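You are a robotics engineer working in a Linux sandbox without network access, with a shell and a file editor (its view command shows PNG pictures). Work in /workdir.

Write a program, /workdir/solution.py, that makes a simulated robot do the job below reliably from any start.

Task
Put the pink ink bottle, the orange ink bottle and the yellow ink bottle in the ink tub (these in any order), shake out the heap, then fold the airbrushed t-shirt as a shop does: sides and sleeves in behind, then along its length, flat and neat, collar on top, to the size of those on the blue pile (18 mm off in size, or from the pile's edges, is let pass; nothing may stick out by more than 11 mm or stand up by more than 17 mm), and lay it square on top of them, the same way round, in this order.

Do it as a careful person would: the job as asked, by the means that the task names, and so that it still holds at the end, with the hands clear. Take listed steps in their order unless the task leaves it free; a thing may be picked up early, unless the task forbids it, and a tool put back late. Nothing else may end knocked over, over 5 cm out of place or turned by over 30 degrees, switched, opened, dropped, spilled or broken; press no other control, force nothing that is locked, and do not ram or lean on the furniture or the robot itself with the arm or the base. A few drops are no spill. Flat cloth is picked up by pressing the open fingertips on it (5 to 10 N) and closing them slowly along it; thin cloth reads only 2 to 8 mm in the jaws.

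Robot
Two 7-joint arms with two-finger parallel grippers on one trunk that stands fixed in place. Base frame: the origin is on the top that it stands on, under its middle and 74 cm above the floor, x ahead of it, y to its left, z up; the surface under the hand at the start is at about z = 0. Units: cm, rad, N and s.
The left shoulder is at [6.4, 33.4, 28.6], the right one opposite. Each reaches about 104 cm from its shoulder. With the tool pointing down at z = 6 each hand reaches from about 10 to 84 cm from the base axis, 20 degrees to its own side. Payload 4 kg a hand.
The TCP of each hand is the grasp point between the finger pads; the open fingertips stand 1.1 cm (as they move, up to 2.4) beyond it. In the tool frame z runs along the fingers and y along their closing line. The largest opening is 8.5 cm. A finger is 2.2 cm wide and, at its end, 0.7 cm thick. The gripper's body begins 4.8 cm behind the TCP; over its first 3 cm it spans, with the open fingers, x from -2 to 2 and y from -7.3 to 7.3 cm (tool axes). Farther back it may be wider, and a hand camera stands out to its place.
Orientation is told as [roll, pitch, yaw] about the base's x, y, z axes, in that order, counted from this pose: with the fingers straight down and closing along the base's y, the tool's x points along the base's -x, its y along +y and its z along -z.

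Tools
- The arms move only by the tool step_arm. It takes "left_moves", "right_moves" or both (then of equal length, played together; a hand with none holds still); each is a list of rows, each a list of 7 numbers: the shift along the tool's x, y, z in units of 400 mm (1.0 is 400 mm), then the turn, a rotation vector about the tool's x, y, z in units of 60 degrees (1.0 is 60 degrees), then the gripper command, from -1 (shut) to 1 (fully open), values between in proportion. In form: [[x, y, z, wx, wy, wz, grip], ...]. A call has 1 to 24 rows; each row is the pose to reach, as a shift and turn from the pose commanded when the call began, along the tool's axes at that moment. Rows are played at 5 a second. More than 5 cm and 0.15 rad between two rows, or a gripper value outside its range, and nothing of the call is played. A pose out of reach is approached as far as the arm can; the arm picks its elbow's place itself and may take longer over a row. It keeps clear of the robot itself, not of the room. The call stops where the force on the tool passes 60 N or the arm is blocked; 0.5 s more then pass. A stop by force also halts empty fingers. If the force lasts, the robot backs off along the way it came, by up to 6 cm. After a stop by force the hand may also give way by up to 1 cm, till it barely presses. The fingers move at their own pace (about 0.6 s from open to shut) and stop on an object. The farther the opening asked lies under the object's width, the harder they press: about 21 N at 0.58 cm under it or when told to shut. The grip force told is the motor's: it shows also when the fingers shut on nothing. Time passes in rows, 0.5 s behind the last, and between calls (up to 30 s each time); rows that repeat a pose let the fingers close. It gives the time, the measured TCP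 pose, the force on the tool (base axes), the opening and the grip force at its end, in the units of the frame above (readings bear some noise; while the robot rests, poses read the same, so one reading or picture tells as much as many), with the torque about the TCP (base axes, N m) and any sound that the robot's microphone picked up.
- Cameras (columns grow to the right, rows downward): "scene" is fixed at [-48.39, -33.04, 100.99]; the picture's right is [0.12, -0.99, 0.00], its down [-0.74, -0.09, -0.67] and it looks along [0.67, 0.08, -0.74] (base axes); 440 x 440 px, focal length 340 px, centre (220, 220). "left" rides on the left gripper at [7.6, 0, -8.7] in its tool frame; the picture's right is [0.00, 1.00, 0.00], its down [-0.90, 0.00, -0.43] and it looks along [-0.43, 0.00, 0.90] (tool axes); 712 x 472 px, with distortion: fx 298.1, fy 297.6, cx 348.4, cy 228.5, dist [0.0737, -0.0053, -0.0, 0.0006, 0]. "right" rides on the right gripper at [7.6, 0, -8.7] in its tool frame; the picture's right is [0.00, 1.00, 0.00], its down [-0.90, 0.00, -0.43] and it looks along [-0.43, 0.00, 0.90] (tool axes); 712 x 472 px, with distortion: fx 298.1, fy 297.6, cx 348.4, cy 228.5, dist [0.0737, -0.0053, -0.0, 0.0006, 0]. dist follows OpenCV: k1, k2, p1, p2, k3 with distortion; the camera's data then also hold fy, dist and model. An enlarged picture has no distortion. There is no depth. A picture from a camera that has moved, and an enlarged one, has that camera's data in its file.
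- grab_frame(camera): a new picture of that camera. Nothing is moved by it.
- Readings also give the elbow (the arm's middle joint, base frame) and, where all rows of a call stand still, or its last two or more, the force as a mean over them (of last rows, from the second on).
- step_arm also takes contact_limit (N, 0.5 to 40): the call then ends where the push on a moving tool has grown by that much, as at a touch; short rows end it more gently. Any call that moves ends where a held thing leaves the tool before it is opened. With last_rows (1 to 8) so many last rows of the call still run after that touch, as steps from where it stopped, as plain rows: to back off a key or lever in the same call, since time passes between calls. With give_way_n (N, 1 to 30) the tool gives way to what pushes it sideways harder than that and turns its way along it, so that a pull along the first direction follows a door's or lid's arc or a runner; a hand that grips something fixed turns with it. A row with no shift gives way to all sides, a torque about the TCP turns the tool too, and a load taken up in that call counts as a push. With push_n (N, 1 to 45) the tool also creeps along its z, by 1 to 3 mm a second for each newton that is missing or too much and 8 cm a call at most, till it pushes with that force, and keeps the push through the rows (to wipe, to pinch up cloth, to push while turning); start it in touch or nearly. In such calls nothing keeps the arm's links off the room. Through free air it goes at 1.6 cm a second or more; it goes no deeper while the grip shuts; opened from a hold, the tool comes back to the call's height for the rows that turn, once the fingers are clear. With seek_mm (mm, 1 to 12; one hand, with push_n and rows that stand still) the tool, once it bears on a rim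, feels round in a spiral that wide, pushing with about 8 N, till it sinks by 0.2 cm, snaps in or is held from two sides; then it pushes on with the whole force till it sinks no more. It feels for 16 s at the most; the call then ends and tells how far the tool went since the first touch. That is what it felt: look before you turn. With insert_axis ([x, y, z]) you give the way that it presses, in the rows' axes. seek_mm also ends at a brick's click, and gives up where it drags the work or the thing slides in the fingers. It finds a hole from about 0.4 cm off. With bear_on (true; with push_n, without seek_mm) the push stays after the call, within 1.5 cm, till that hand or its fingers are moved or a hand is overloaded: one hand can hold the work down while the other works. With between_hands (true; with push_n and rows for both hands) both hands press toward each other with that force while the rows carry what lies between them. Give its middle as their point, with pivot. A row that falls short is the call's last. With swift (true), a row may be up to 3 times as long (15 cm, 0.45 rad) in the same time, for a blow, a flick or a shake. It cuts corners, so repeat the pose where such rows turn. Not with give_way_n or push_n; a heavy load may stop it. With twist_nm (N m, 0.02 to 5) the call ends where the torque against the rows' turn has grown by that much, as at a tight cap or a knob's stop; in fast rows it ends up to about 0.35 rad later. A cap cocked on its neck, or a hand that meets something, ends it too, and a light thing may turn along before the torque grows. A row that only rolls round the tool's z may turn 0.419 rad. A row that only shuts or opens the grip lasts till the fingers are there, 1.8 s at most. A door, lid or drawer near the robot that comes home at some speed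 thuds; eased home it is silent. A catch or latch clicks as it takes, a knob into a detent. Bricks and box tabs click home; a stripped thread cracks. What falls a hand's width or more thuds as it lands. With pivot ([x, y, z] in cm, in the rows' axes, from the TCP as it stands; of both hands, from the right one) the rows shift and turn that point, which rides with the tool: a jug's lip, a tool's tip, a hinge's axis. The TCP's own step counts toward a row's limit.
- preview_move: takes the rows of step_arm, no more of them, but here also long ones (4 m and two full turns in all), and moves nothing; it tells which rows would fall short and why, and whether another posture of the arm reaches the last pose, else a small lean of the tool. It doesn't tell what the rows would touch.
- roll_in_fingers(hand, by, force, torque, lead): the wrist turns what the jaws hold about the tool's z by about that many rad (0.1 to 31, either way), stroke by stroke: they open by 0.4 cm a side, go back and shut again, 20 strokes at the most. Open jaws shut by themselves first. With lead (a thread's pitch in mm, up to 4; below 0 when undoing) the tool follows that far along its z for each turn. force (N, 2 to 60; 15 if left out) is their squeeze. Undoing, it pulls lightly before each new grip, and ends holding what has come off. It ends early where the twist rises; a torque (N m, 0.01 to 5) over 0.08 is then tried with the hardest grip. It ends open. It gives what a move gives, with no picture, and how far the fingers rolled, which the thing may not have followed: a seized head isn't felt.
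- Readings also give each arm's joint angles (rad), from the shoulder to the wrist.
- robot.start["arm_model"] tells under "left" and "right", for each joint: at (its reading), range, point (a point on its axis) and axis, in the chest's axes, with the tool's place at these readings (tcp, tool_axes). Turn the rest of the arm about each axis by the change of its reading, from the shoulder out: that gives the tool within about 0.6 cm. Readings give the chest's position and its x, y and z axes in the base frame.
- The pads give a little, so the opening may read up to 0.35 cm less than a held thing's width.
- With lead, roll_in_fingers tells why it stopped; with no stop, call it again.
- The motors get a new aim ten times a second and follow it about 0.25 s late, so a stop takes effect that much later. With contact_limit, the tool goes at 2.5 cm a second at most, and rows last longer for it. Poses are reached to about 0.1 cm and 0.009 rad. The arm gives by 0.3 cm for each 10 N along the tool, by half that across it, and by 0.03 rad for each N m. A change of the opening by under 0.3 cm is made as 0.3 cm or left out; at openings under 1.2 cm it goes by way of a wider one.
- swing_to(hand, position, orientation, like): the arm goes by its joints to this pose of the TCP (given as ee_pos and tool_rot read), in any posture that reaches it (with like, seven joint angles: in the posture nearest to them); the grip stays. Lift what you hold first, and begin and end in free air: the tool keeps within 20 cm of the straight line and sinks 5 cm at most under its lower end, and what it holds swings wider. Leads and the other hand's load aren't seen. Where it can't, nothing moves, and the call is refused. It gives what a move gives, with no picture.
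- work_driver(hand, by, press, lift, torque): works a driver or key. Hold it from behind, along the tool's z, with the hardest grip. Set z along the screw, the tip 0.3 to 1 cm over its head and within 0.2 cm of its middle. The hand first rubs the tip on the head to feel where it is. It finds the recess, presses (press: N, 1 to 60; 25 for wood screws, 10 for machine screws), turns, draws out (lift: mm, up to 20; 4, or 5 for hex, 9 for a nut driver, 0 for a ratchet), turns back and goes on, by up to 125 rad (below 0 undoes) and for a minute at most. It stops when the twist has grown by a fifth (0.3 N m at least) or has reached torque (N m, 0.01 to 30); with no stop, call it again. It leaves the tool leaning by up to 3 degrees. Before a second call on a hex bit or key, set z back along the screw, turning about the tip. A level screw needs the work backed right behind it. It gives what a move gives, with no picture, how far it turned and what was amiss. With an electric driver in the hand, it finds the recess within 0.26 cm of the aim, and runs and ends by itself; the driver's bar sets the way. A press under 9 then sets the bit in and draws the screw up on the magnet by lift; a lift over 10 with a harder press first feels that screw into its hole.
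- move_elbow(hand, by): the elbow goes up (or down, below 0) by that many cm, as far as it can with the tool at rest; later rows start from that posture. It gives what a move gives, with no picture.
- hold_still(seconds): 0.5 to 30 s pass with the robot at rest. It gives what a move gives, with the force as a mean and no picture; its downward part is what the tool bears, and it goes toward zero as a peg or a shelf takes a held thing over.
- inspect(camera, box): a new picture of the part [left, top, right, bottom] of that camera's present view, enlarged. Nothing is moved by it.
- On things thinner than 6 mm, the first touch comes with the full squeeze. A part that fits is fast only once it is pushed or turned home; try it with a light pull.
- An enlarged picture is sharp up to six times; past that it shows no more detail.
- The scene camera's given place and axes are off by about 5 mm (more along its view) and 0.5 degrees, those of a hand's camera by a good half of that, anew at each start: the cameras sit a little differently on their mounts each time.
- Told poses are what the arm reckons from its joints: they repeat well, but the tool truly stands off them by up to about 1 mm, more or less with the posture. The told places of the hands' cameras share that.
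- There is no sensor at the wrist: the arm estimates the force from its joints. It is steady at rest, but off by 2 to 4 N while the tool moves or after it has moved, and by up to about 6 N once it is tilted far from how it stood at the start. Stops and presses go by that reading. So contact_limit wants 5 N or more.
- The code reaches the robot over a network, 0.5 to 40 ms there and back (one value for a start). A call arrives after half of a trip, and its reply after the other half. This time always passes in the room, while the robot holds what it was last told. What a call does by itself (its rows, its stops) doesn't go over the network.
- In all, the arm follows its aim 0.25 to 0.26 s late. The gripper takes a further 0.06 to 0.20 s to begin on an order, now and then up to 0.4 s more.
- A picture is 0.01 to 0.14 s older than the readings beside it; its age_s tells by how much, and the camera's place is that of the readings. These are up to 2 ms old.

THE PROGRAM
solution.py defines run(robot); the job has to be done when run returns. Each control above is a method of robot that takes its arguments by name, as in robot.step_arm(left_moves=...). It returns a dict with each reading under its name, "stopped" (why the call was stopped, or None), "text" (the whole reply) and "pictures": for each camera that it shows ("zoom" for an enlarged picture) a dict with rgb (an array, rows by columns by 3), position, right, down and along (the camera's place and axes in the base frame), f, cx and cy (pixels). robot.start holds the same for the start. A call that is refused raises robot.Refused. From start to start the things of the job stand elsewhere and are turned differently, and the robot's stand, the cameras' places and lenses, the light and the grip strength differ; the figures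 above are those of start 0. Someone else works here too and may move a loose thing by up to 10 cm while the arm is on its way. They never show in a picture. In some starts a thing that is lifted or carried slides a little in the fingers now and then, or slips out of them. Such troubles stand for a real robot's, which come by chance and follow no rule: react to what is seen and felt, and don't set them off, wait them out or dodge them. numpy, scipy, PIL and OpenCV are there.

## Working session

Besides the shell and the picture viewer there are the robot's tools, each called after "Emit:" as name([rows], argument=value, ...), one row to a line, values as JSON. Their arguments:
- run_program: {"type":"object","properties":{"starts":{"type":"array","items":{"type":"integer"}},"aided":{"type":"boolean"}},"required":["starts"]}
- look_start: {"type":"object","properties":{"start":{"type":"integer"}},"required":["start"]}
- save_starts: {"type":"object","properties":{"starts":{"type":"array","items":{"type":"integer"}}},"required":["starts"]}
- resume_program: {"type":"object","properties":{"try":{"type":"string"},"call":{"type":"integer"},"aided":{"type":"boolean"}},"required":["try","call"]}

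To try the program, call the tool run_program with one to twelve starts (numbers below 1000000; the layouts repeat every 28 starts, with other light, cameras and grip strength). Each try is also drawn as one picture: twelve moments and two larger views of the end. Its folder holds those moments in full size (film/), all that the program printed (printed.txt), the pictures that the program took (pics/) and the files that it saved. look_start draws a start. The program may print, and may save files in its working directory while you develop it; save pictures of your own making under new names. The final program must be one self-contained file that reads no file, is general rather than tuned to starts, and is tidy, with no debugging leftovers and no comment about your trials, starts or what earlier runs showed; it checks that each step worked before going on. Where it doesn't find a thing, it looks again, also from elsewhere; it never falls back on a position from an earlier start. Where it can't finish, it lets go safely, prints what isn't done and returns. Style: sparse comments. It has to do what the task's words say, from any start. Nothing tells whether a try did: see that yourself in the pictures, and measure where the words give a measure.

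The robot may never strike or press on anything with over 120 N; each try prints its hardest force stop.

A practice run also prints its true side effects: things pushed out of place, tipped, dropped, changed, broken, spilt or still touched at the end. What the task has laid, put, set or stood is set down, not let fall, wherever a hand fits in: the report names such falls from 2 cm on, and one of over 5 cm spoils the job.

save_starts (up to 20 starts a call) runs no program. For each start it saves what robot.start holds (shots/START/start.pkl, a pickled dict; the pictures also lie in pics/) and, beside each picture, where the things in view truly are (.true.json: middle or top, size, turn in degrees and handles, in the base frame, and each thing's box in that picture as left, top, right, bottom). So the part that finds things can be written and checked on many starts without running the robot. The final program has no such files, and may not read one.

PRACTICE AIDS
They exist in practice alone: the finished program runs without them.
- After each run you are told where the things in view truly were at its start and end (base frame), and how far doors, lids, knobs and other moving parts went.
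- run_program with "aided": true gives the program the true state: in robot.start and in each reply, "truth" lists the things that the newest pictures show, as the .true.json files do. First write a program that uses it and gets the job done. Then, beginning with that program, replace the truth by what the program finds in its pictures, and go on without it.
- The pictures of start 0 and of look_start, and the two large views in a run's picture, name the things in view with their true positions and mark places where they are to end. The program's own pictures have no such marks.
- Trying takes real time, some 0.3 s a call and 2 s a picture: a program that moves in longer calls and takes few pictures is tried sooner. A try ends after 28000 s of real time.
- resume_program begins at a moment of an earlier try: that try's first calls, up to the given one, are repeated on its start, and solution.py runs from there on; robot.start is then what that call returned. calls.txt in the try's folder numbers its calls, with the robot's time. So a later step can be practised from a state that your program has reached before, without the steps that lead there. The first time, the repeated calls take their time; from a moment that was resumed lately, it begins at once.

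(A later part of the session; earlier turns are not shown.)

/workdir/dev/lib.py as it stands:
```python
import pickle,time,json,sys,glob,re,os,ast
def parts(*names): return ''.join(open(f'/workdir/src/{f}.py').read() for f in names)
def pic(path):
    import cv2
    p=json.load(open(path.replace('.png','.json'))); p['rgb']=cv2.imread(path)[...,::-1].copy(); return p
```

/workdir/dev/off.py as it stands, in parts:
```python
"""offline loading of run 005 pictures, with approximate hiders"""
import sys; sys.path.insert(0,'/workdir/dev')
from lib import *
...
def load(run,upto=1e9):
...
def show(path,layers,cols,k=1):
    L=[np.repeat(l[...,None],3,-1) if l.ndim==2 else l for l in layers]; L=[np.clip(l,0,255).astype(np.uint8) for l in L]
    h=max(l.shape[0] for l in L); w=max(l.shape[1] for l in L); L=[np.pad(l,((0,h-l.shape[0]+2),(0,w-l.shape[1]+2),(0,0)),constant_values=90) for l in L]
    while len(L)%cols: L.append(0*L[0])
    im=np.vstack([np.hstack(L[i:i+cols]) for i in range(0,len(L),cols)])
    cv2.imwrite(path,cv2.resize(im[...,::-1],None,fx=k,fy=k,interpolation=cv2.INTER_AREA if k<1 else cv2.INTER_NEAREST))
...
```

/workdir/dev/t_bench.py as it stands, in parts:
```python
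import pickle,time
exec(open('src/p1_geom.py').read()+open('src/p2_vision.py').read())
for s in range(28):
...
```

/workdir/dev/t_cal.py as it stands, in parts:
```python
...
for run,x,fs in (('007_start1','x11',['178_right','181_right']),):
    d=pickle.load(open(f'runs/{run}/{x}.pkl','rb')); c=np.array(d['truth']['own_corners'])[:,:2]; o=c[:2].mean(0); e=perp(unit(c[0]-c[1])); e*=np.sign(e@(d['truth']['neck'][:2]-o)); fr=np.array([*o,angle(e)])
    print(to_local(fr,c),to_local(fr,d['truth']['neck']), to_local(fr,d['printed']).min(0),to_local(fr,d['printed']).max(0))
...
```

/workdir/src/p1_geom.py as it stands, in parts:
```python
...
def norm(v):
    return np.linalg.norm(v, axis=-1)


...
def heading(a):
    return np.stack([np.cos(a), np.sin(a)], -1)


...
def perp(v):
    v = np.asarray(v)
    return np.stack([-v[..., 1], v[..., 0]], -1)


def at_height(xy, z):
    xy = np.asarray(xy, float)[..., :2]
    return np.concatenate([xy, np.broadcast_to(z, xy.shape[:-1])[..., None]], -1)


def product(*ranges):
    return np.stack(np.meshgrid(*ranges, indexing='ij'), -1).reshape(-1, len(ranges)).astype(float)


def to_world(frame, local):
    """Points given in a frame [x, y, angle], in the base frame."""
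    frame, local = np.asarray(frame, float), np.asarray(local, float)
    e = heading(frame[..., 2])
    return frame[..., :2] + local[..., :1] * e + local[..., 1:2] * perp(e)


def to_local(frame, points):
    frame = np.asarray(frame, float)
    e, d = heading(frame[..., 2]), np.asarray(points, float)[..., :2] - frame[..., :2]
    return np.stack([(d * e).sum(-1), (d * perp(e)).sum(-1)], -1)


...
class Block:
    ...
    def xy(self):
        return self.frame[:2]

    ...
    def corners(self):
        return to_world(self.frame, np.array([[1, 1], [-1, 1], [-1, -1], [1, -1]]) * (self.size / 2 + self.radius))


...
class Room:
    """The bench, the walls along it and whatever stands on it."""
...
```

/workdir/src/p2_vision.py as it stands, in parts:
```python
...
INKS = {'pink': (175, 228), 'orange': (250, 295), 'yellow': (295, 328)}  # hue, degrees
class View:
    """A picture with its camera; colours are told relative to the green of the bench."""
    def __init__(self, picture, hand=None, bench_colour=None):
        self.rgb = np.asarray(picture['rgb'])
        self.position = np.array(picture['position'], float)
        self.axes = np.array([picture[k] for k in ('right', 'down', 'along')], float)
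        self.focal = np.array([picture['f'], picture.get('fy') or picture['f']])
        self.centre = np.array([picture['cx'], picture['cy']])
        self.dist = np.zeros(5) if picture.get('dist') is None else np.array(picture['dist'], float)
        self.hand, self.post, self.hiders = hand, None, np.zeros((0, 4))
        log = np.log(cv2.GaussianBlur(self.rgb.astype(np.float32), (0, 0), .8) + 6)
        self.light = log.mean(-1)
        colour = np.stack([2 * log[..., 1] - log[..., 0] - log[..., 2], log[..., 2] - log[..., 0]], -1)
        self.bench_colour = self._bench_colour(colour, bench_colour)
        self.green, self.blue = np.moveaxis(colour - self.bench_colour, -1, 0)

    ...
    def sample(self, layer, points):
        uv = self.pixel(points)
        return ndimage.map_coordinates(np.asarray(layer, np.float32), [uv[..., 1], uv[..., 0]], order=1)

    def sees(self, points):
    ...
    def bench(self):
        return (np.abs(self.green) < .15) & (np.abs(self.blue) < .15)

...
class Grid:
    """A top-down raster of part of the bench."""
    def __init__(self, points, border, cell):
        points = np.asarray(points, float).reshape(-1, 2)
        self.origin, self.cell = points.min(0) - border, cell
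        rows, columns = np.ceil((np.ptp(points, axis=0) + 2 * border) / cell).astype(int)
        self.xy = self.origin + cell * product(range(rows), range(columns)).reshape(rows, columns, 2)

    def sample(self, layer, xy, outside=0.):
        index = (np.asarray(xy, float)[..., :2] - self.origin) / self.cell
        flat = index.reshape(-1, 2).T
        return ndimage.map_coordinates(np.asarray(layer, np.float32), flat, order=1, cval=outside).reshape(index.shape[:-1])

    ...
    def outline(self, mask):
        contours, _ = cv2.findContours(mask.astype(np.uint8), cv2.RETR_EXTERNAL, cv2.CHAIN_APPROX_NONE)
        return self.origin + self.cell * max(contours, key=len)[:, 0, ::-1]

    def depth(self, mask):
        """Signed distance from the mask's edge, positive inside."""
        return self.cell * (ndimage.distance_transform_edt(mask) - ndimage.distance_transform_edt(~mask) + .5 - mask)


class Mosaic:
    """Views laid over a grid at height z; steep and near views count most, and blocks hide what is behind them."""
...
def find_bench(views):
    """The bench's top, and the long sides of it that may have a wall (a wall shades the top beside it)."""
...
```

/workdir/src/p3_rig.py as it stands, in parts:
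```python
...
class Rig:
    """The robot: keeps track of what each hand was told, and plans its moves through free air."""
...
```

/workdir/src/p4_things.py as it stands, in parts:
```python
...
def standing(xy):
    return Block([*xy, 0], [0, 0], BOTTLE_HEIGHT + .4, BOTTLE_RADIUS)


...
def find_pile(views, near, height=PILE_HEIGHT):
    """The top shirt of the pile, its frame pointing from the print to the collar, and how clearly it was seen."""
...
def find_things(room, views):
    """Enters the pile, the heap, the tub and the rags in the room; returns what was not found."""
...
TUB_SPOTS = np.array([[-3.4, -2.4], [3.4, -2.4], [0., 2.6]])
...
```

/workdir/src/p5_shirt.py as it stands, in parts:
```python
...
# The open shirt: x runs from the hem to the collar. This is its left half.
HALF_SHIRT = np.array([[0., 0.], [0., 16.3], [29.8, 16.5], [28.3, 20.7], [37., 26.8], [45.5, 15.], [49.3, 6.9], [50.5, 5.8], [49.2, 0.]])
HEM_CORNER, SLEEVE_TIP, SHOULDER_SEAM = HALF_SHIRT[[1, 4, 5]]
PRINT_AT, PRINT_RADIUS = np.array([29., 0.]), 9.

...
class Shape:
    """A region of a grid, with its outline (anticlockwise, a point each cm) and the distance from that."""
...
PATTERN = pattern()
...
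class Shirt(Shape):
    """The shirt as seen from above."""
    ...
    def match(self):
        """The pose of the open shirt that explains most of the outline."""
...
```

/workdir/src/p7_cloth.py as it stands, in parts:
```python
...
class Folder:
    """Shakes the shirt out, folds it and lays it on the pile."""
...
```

View /tmp/a.png

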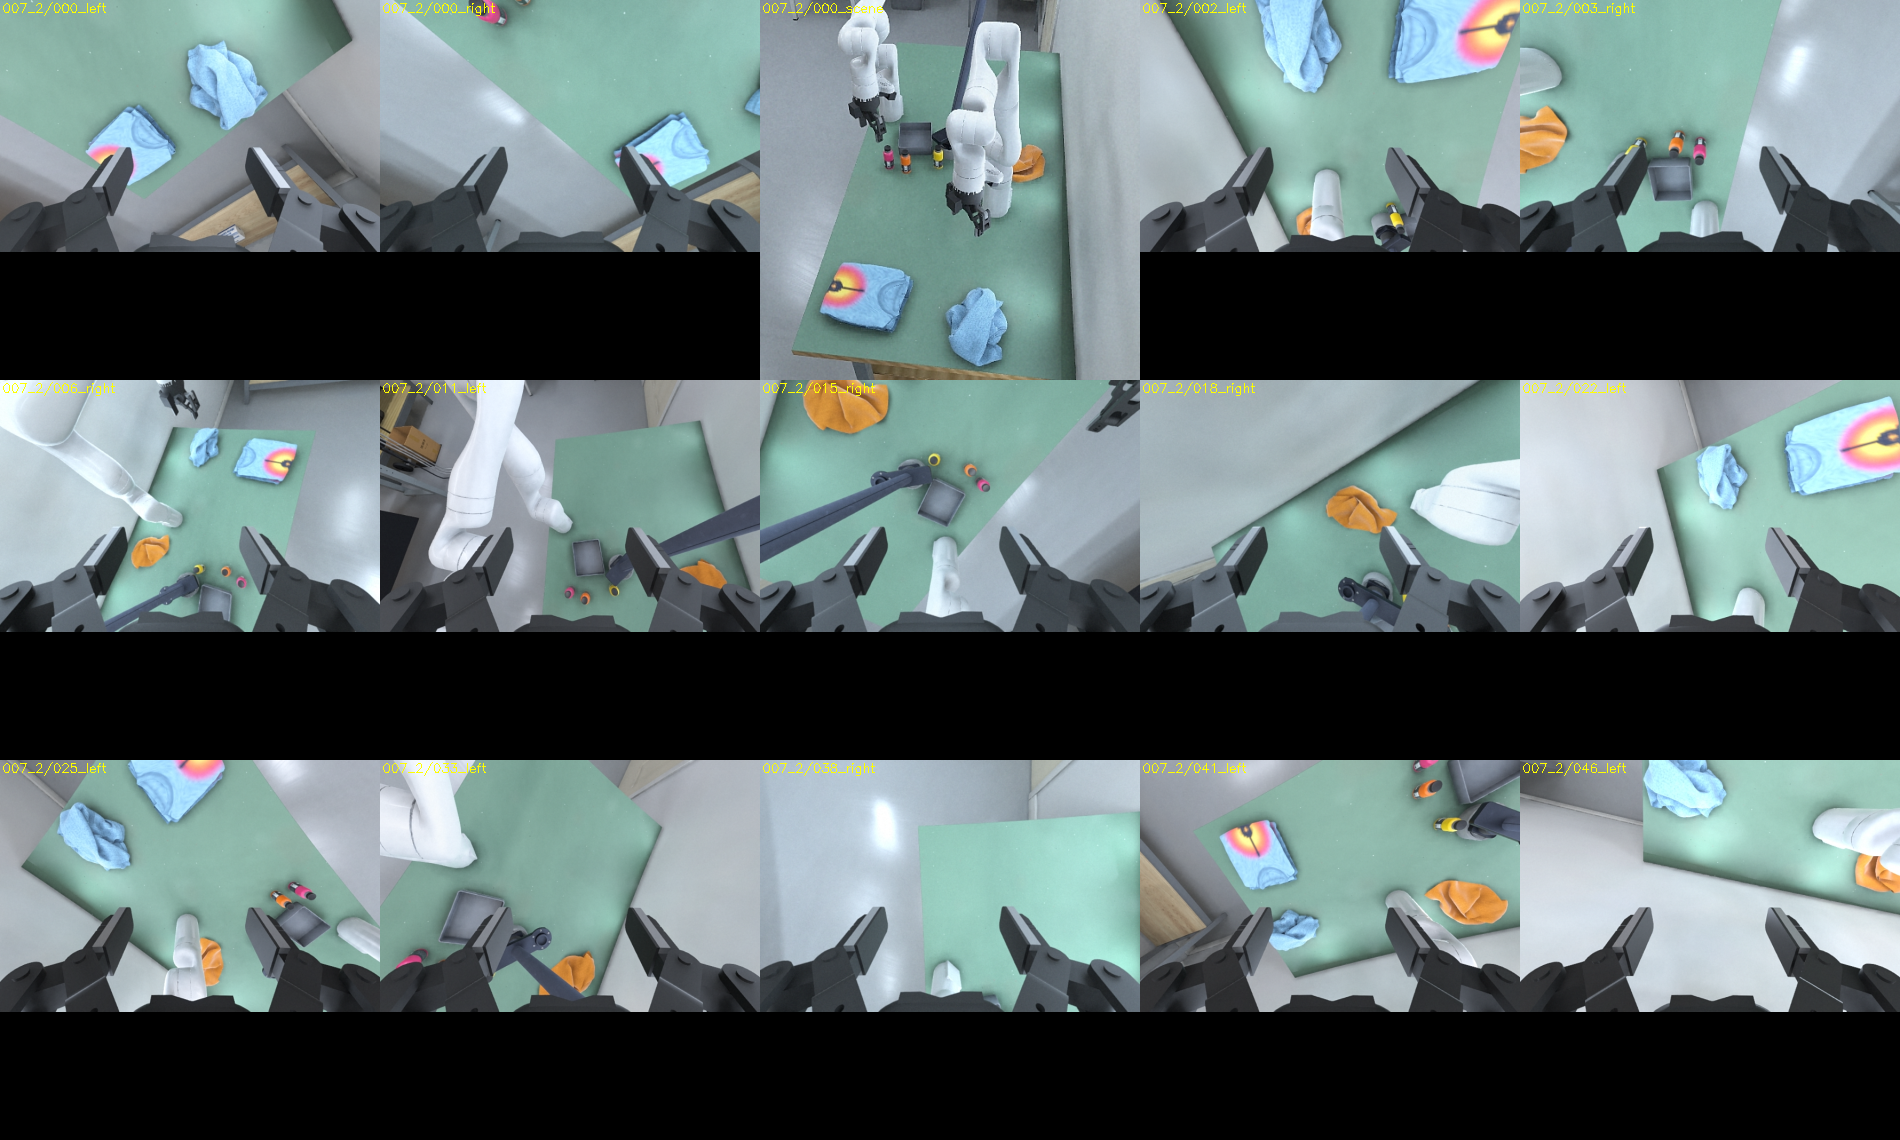

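```bash
cd /workdir; cat > dev/t_a.py <<'EOF'
import sys; sys.path.insert(0,'dev')
from lib import *
exec(parts('p1_geom','p2_vision','p3_rig','p4_things','p5_shirt')); exec(open('dev/off.py').read())
Vs=load('runs/007_start2',19); print([(v.name,v.bench_colour.round(2)) for v in Vs])
room=Room(*find_bench(Vs)); print(room.bench.size, find_things(room,Vs))
print(find_pile(Vs,np.array([61.4,36.4]))[1])
grid=Grid(room.bench.corners(),2,.5); M=Mosaic(grid,Vs,2.)
show('/tmp/a.png',[np.stack([M(lambda w:w.rgb[...,k]) for k in range(3)],-1),255*M(View.shirt_blue),255*M(View.inked),255*M(View.bench)],4,1)
EOF
python dev/t_a.py
```

```text
[('000_scene', array([0.35, 0.22], dtype=float32)), ('000_left', array([0.31, 0.18], dtype=float32)), ('000_right', array([0.35, 0.22], dtype=float32)), ('002_left', array([0.31, 0.18], dtype=float32)), ('003_right', array([0.35, 0.22], dtype=float32)), ('006_right', array([0.35, 0.23], dtype=float32)), ('011_left', array([0.33, 0.19], dtype=float32)), ('015_right', array([0.36, 0.23], dtype=float32)), ('018_right', array([0.36, 0.23], dtype=float32)), ('022_left', array([0.31, 0.18], dtype=float32)), ('025_left', array([0.31, 0.18], dtype=float32))]
[164.80226135  80.70078278] ['pile', 'heap']
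0.5628200544050406
```

View /tmp/a.png

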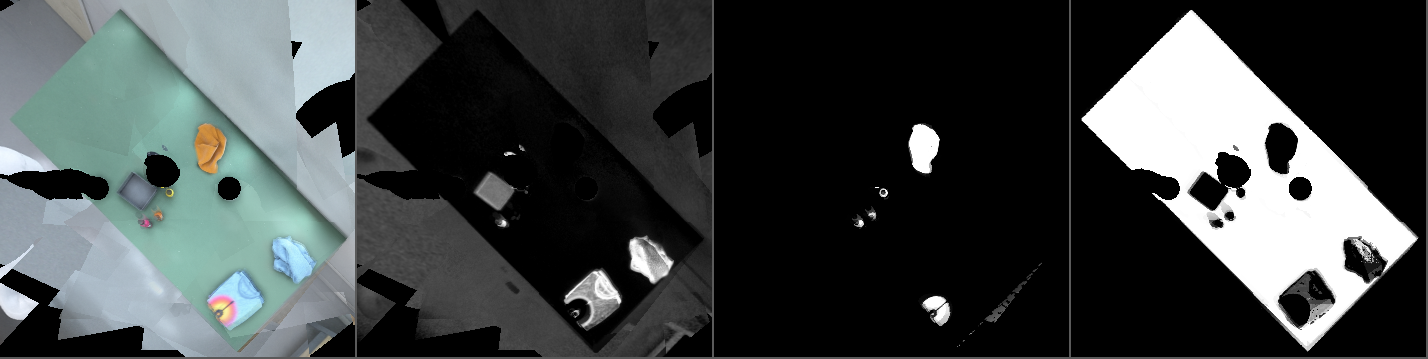

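```bash
cd /workdir; cat > dev/t_a.py <<'EOF'
import sys; sys.path.insert(0,'dev')
from lib import *
exec(parts('p1_geom','p2_vision','p3_rig','p4_things','p5_shirt')); exec(open('dev/off.py').read())
import matplotlib; matplotlib.use('Agg')
EOF
python -c "import matplotlib" 2>&1; cat > dev/t_a.py <<'EOF'
import sys; sys.path.insert(0,'dev')
from lib import *
exec(parts('p1_geom','p2_vision','p3_rig','p4_things','p5_shirt')); exec(open('dev/off.py').read())
Vs=load('runs/007_start2',19)
for v in Vs:
    P=at_height(np.array([41.5,64.9])+product(np.arange(-4,4,.3),np.arange(-4,4,.3)),4.); B=at_height(np.array([40,30])+product(np.arange(-8,8,.5),np.arange(-8,8,.5)),0.)
    if v.sees(P).all():
        c=np.stack([v.sample(v.rgb[...,k],P) for k in range(3)],-1); b=np.stack([v.sample(v.rgb[...,k],B) for k in range(3)],-1); o=np.argsort(c[:,1])
        print(v.name,[c[o[int(q*len(o))]].round().tolist() for q in (.1,.5,.8,.97)],np.median(b,0).round(), v.rgb.reshape(-1,3).max(0))
# all start pictures: brightest shirt
R=[]
for f in glob.glob('runs/00[57]_start*/pics/*.png')[::4]+glob.glob('shots/*/pics/*.png'):
    im=cv2.GaussianBlur(cv2.imread(f)[...,::-1],(0,0),1.).astype(int); m=(im[...,2]>im[...,0]+25)&(im[...,2]>=im[...,1]-4)&(im[...,1]>225)
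    if m.sum()>1500: R.append((np.percentile(im[m][:,0],90),f,np.percentile(im[m],90,axis=0)))
for r in sorted(R,key=lambda r:-r[0])[:12]: print(r)
EOF
python dev/t_a.py
```

```text
Traceback (most recent call last):
  File "<string>", line 1, in <module>
    import matplotlib
ModuleNotFoundError: No module named 'matplotlib'
000_scene [[119.0, 169.0, 214.0], [135.0, 187.0, 229.0], [142.0, 196.0, 235.0], [152.0, 206.0, 242.0]] [110. 150. 140.] [255 255 255]
000_left [[116.0, 158.0, 196.0], [169.0, 224.0, 253.0], [178.0, 232.0, 253.0], [185.0, 238.0, 254.0]] [138. 178. 165.] [255 255 255]
002_left [[122.0, 165.0, 206.0], [177.0, 232.0, 255.0], [186.0, 240.0, 252.0], [191.0, 246.0, 255.0]] [139. 180. 167.] [255 255 255]
006_right [[93.0, 141.0, 179.0], [145.0, 205.0, 248.0], [174.0, 235.0, 252.0], [182.0, 243.0, 255.0]] [137. 186. 174.] [255 255 255]
022_left [[115.0, 164.0, 208.0], [192.0, 252.0, 253.0], [200.0, 255.0, 255.0], [199.0, 255.0, 255.0]] [160. 206. 192.] [255 255 255]
025_left [[94.0, 132.0, 168.0], [162.0, 217.0, 253.0], [173.0, 228.0, 255.0], [184.0, 235.0, 255.0]] [143. 184. 171.] [255 255 255]
(np.float64(228.0), 'runs/005_start2/pics/012_left.png', array([228., 240., 254.]))
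(np.float64(226.0), 'runs/007_start2/pics/058_right.png', array([226., 244., 254.]))
(np.float64(225.0), 'runs/005_start14/pics/138_scene.png', array([225., 251., 254.]))
(np.float64(224.0), 'runs/005_start14/pics/089_scene.png', array([224., 249., 253.]))
(np.float64(224.0), 'runs/005_start14/pics/035_scene.png', array([224., 250., 254.]))
(np.float64(224.0), 'runs/007_start14/pics/172_scene.png', array([224. , 250. , 253.8]))
(np.float64(224.0), 'runs/005_start0/pics/099_right.png', array([224., 253., 255.]))
(np.float64(223.0), 'runs/007_start2/pics/018_right.png', array([223., 241., 250.]))
(np.float64(223.0), 'runs/005_start2/pics/006_right.png', array([223., 242., 255.]))
(np.float64(222.0), 'shots/14/pics/000_scene.png', array([222., 248., 253.]))
(np.float64(217.0), 'runs/007_start0/pics/000_right.png', array([217., 243., 246.]))
(np.float64(217.0), 'shots/0/pics/000_right.png', array([217., 243., 246.]))
```

```bash
cd /workdir; for s in 0 1 8 17 5 4 3 20 13 24 14; do grep -B1 "contact_limit': 5.0" runs/007_start$s/log.txt | grep -v '^--' | python -c "
import sys,re,numpy as np
L=sys.stdin.read().strip().split('\n')
for a,b in zip(L[::2],L[1::2]):
    P=[np.array(eval('['+','.join(re.findall(r'\|[lr] (\[.*?\])',x))+']')) for x in (a,b)]
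    F=[np.array(eval('['+','.join(re.findall(r'F(\[.*?\])',x))+']')) for x in (a,b)]; d=P[1][0]-P[1][1]; d/=np.linalg.norm(d)
    print($s,[round(np.linalg.norm(p[0]-p[1]),1) for p in P],((F[1]-F[0])@d*[-1,1]).round(1),re.findall(r' w([\d.]+)',a),re.findall(r' w([\d.]+)',b),'STOP' in b, re.findall(r'R=(\d+)',a+b))
" | sed 's/np.float64//g'; done; sed -n '/lay plan_chord/,/did chord/p' runs/007_start3/log.txt | cut -c1-60 | sed -n 2,22p
```

```text
0 [(51.8), (55.1)] [ 0.7 -2.1] ['0.53', '0.4'] ['0.53', '0.4'] False ['915', '925']
0 [(31.5), (37.6)] [1.3 2.1] ['0.53', '0.4'] ['0.53', '0.4'] False ['1344', '1363']
1 [(43.8), (50.7)] [3.7 4. ] ['0.55', '0.31'] ['0.55', '0.31'] True ['888', '916']
1 [(31.9), (41.8)] [3.5 3.4] ['0.24', '0.53'] ['0.24', '0.55'] True ['1228', '1251']
1 [(34.7), (37.3)] [0.9 1.2] ['0.36', '0.31'] ['0.36', '0.31'] False ['1536', '1548']
1 [(34.6), (42.1)] [1.9 4. ] ['0.29', '0.31'] ['0.29', '0.31'] False ['1824', '1840']
8 [(43.2), (50.4)] [2.8 2.7] ['0.51', '0.36'] ['0.51', '0.36'] True ['1806', '1828']
17 [(46.3), (54.7)] [2.6 0.2] ['0.36', '0.32'] ['0.36', '0.32'] False ['1021', '1040']
17 [(40.5), (51.4)] [3.9 5.7] ['0.4', '0.24'] ['0.4', '0.24'] True ['1364', '1399']
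17 [(27.5), (34.4)] [2.7 3.8] ['0.48', '0.48'] ['0.48', '0.32'] True ['1734', '1759']
5 [(46.9), (54.6)] [4.3 3. ] ['0.72', '0.35'] ['0.72', '0.35'] False ['1107', '1129']
5 [(30.8), (35.2)] [2.3 2.7] ['0.4', '0.35'] ['0.4', '0.35'] True ['1444', '1464']
5 [(44.1), (54.9)] [2.7 3.3] ['0.33', '0.33'] ['0.33', '0.33'] False ['1967', '1983']
4 [(44.1), (50.7)] [1.2 3. ] ['0.56', '0.47'] ['0.56', '0.47'] True ['949', '966']
4 [(34.4), (37.0)] [-0.3  0.6] ['0.43', '0.37'] ['0.43', '0.37'] False ['1278', '1293']
4 [(45.1), (54.8)] [1.7 1.7] ['0.43', '0.43'] ['0.43', '0.43'] False ['1601', '1625']
4 [(30.9), (36.7)] [1.1 0.8] ['0.4', '0.56'] ['0.4', '0.59'] False ['1877', '1890']
3 [(42.7), (50.1)] [1.9 2.2] ['0.48', '0.44'] ['0.48', '0.44'] True ['1095', '1119']
3 [(43.1), (50.5)] [4.2 2. ] ['0.4', '0.28'] ['0.4', '0.28'] True ['1523', '1549']
3 [(45.8), (54.8)] [4.8 4.1] ['0.52', '0.44'] ['0.52', '0.44'] False ['2091', '2107']
20 [(52.1), (54.7)] [0.8 1.9] ['0.23', '0.43'] ['0.23', '0.43'] False ['1219', '1228']
20 [(36.1), (37.7)] [-1.6  0.7] ['0.4', '0.32'] ['0.4', '0.32'] False ['1626', '1635']
13 [(49.7), (55.0)] [0.5 0.9] ['0.35', '0.53'] ['0.35', '0.53'] False ['1114', '1133']
13 [(36.2), (37.3)] [-0.3  0.3] ['0.45', '0.38'] ['0.45', '0.38'] False ['1464', '1477']
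13 [(29.3), (33.3)] [3.5 3.3] ['0.38', '0.49'] ['0.35', '0.49'] True ['1970', '1983']
24 [(49.6), (52.8)] [1.8 0.1] ['0.4', '0.58'] ['0.4', '0.61'] True ['965', '978']
24 [(30.2), (36.4)] [ 0.8 -0.3] ['0.4', '0.5'] ['0.4', '0.29'] True ['1278', '1295']
24 [(33.2), (37.4)] [1.4 0.4] ['0.58', '0.4'] ['0.58', '0.4'] False ['1718', '1732']
14 [(41.7), (54.3)] [-0.6 -3.3] ['0.19', '0.57'] ['0.19', '0.0'] True ['685', '717']
14 [(42.7), (51.1)] [3.6 4.5] ['0.65', '0.41'] ['0.65', '0.41'] True ['1311', '1343']
14 [(26.8), (30.1)] [2.1 3.8] ['0.73', '0.43'] ['0.73', '0.43'] True ['1694', '1707']
[90 t=202.6 R=745] step 7  |r [45.89, 25.05, 11.36] F[0.4, -
[91 t=205.3 R=748] step 11  |l [11.62, 50.53, 11.35] F[0.0, 
[92 t=207.1 R=750] swin  {'hand': 'left'} |l [11.69, 50.5, 1
[93 t=207.1 R=752] grab  {'camera': 'right'} 
[94 t=208.2 R=756] step 3  |l [11.74, 50.46, 3.56] F[-0.6, 0
[95 t=209.6 R=768] step 4 {'push_n': 7} |l [11.91, 50.21, 3.
[96 t=236.8 R=1029] step 12  |l [11.79, 50.54, 2.89] F[0.1, 
[97 t=238.8 R=1049] step 1  |l [11.81, 50.55, 4.36] F[0.0, -
[98 t=243.5 R=1095] step 20  |l [56.09, 60.03, 40.36] F[-0.8
[99 t=246.1 R=1119] step 13 {'contact_limit': 5.0} |l [56.12
[100 t=246.8 R=1125] step 1  |l [56.05, 63.39, 40.29] F[-0.5
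[101 t=249.6 R=1152] step 8 {'swift': True} |l [56.07, 63.27
[102 t=249.6 R=1154] grab  {'camera': 'scene'} 
[103 t=253.3 R=1208] step 15  |l [15.03, 63.18, 3.08] F[1.7,
[104 t=257.2 R=1247] step 8  |l [15.1, 63.23, 12.31] F[-0.7,
[105 t=260.8 R=1252] step 12  |l [34.04, 52.18, 50.0] F[-1.9
[106 t=260.8 R=1253] grab  {'camera': 'left'} 
[107 t=260.8 R=1254] grab  {'camera': 'scene'} 
## LOOK 7 call 107 area 1036 score 62 print 0 frame [27.29 5
## R=1255 did chord
## R=1257 lay plan_chord 10.424679219740995 [15.   38.5   3.
```

```bash
cd /workdir; python - <<'EOF'
import re,glob
for run in ('005','007'):
  out=[]
  for f in sorted(glob.glob(f'runs/{run}_start*/log.txt')):
    L=[l for l in open(f) if l.startswith('[') and ' t=' in l]
    for a,b in zip(L,L[1:]):
        wa,wb=re.findall(r' w([\d.]+)',a),re.findall(r' w([\d.]+)',b)
        if wa and wb and float(wa[0])>2.5 and float(wb[0])<1 and 'step' in b:
            t=[float(re.search(r't=([\d.]+)',x).group(1)) for x in (a,b)]
            out.append((round(t[1]-t[0],1),b.split()[4],len(wb),[float(x) for x in re.findall(r', (-?[\d.]+)\] w',b)],[float(x) for x in wb]))
  print(run); print(*sorted(out)[::4],sep='\n')
EOF
sed -n '96p' runs/007_start3/calls.txt | cut -c1-1500; grep -n "def pinch" -A22 dev/e4.py | head -40
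```

```text
005
(1.2, '3', 1, [-1.9], [0.0])
(3.0, '9', 1, [4.5], [0.32])
(3.3, '9', 1, [2.3], [0.0])
(3.5, '9', 2, [9.3, 2.8], [0.68, 0.43])
(3.8, '9', 2, [4.9, 2.7], [0.36, 0.72])
(7.4, '9', 2, [16.2, 10.2], [0.6, 0.79])
(8.1, '9', 1, [7.6], [0.77])
(8.3, '9', 1, [8.4], [0.84])
(8.4, '9', 1, [7.2], [0.78])
(8.5, '9', 2, [5.4, 6.4], [0.65, 0.76])
(12.7, '9', 2, [6.5, 5.3], [0.65, 0.5])
007
(1.4, '4', 1, [-0.8], [0.0])
(3.4, '10', 1, [0.2], [0.0])
(4.1, '11', 1, [4.5], [0.45])
(4.4, '11', 2, [4.3, 3.9], [0.51, 0.36])
(7.7, '11', 1, [10.2], [0.72])
(7.8, '11', 2, [11.5, 8.9], [0.43, 0.4])
(8.2, '11', 1, [4.2], [0.6])
(8.6, '11', 1, [8.1], [0.75])
(8.7, '12', 2, [5.2, 8.2], [0.45, 0.59])
(8.8, '11', 2, [11.8, 8.9], [0.84, 0.73])
(8.9, '11', 1, [7.5], [0.69])
(9.1, '11', 2, [5.0, 8.7], [0.24, 0.65])
(9.8, '13', 2, [8.3, 4.9], [0.45, 0.38])
(13.5, '12', 1, [5.9], [0.45])
(17.9, '11', 2, [15.5, 0.5], [0.48, 0.28])
(27.2, '12', 2, [-0.5, 7.1], [0.48, 0.6])
96 236.8 s step_arm
```

```bash
cd /workdir; python - <<'EOF'
import re
def sub(f,a,b):
    s=open(f).read(); assert s.count(a)==1,(f,a,s.count(a)); open(f,'w').write(s.replace(a,b))
sub('src/p2_vision.py',"""        log = np.log(cv2.GaussianBlur(self.rgb.astype(np.float32), (0, 0), .8) + 6)
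""","""        smooth = cv2.GaussianBlur(self.rgb.astype(np.float32), (0, 0), .8)
        red, green, blue = np.moveaxis(smooth, -1, 0)
        clipped = (blue > 247) & (blue > green - 5) & (green > red + 30)
        blue[clipped] = np.maximum(blue, 1.85 * green - .85 * red)[clipped]
        log = np.log(smooth + 6)
""")
sub('src/p5_shirt.py',"""HALF_SHIRT = np.array([[0., 0.], [0., 16.3], [29.8, 16.5], [28.3, 20.7], [37., 26.8], [45.5, 15.], [49.3, 6.9], [50.5, 5.8], [49.2, 0.]])
HEM_CORNER, SLEEVE_TIP, SHOULDER_SEAM = HALF_SHIRT[[1, 4, 5]]
PRINT_AT, PRINT_RADIUS = np.array([29., 0.]), 9.""","""HALF_SHIRT = np.array([[0, 0], [0, 17.1], [28.9, 17.7], [28.3, 21.9], [37, 27.2], [44.4, 14.9], [47.5, 6.7], [48.5, 5.6], [47.4, 0]])
HEM_CORNER, SLEEVE_TIP, SHOULDER_SEAM = HALF_SHIRT[[1, 4, 5]]
PRINT_AT, PRINT_RADIUS = np.array([28.5, 0.]), 8.""")
EOF
cat > dev/sub.py <<'EOF'
def sub(f,a,b):
    f='/workdir/src/'+[x for x in __import__('os').listdir('/workdir/src') if x.startswith(f)][0] if f[0]=='p' else f
    s=open(f).read(); assert s.count(a)==1,(f,a,s.count(a)); open(f,'w').write(s.replace(a,b))
def between(f,a,b,new):
    f='/workdir/src/'+[x for x in __import__('os').listdir('/workdir/src') if x.startswith(f)][0] if f[0]=='p' else f
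    s=open(f).read(); i=s.index(a); j=s.index(b,i+1) if b else len(s); open(f,'w').write(s[:i]+new+s[j:])
EOF
cat > dev/rep.py <<'EOF'
"""replay of logged looks"""
import sys; sys.path.insert(0,'/workdir/dev')
from lib import *
exec(parts(*sorted(f[:-3] for f in os.listdir('/workdir/src') if f.endswith('.py')))); exec(open('/workdir/dev/off.py').read())
np.set_printoptions(precision=1,suppress=True,linewidth=200)
def shirt_of(d):
    g=Grid(d['outline'],20,.3); m=cv2.fillPoly(np.zeros(g.xy.shape[:2],np.uint8),[np.round((d['outline']-g.origin)/g.cell)[:,::-1].astype(np.int32)],1)>0
    sh=Shirt.__new__(Shirt); Shape.__init__(sh,g,m); sp=product(*(np.arange(a,b,2.) for a,b in zip(sh.outline.min(0),sh.outline.max(0)))); sh.samples=sp[sh.depth(sp)>0]; sh.printed=d['printed']; return sh
def looks(run,s):
    for f in sorted(glob.glob(f'/workdir/runs/{run}_start{s}/x[0-9]*.pkl')):
        d=pickle.load(open(f,'rb')); d['name']=f'{s}.{int(os.path.basename(f)[1:3])}'; d['png']=f.replace('.pkl','_look.png'); yield d
def folder(run,s):
    class R: start=pickle.load(open(f'/workdir/shots/{s%28}/start.pkl','rb'))
    rig=Rig(R); d=pickle.load(open(f'/workdir/runs/{run}_start{s}/room.pkl','rb')); T={}
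    for k,v in d.items():
        o=(Block if 'frame' in v else Lump).__new__(Block if 'frame' in v else Lump); o.__dict__.update(v); T[k]=o
    b=T.pop('bench'); side=np.sign(to_local(b.frame,T['heap'].xy)[1]); rig.room=room=Room(b,[side]); room.things.update(T)
    for i,k in zip(INKS,TUB_SPOTS): room.things[i]=standing(to_world(room.things['tub'].frame,k))
    heap=room.things['heap'].xy; l=heading(b.frame[2]); l=l*np.sign((heap-b.xy)@l); n=perp(heading(b.frame[2]))*side; o=b.xy+l*b.size[0]/2+n*b.size[1]/2
    rig.W=lambda a,bb:o-a*l-bb*n; rig.tab=lambda p:np.stack([(o-np.asarray(p)[...,:2])@l,(o-np.asarray(p)[...,:2])@n],-1); rig.l=l
    Folder.look=lambda s,n:None; Folder.note=lambda s,*a:None
    return rig,Folder(rig)
def overlay(d,m=None,marks=(),text='',cell=240):
    im=cv2.imread(d['png'])[...,::-1].copy(); c=(d['outline'].max(0)+d['outline'].min(0))/2; n=im.shape[0]
    im=cv2.medianBlur(im,5)
    def dot(p,col,r=0): i=n-1-((np.array(p[:2])-c+36)/.3).round().astype(int); cv2.circle(im,(int(i[1]),int(i[0])),r,col,-1)
    if m is not None:
        for p,f in zip(to_world(m.frame,PATTERN.outline),m.fits): dot(p,(0,255,0) if f>.5 else (255,255,255),int(f>.5))
    t=d['truth']
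    if t:
        for k,p in enumerate(t['own_corners']+[t['neck']]): dot(p,[(0,0,0),(0,0,0),(255,255,0),(255,255,0),(255,0,255)][k],2)
    for p in marks: dot(p,(255,0,0),4)
    im[:15]=0; cv2.putText(im,d['name']+' '+text,(2,11),0,.4,(255,255,0),1); return im
EOF
cat > dev/t_a.py <<'EOF'
exec(open('dev/rep.py').read())
Vs=load('runs/007_start2',19); room=Room(*find_bench(Vs)); print(find_things(room,Vs))
L=[]
for s in (0,1,8,17,5,4,3,20,13,24,14):
    for d in looks('007',s):
        sh=shirt_of(d)
        if sh.area<740: continue
        m=sh.match(); L.append(overlay(d,m,(),f'{sh.area:.0f} s{m.score:.0f} p{m.print_seen:.0f}'))
show('/tmp/a.png',L,7)
EOF
python dev/t_a.py
```

```text
[]
```

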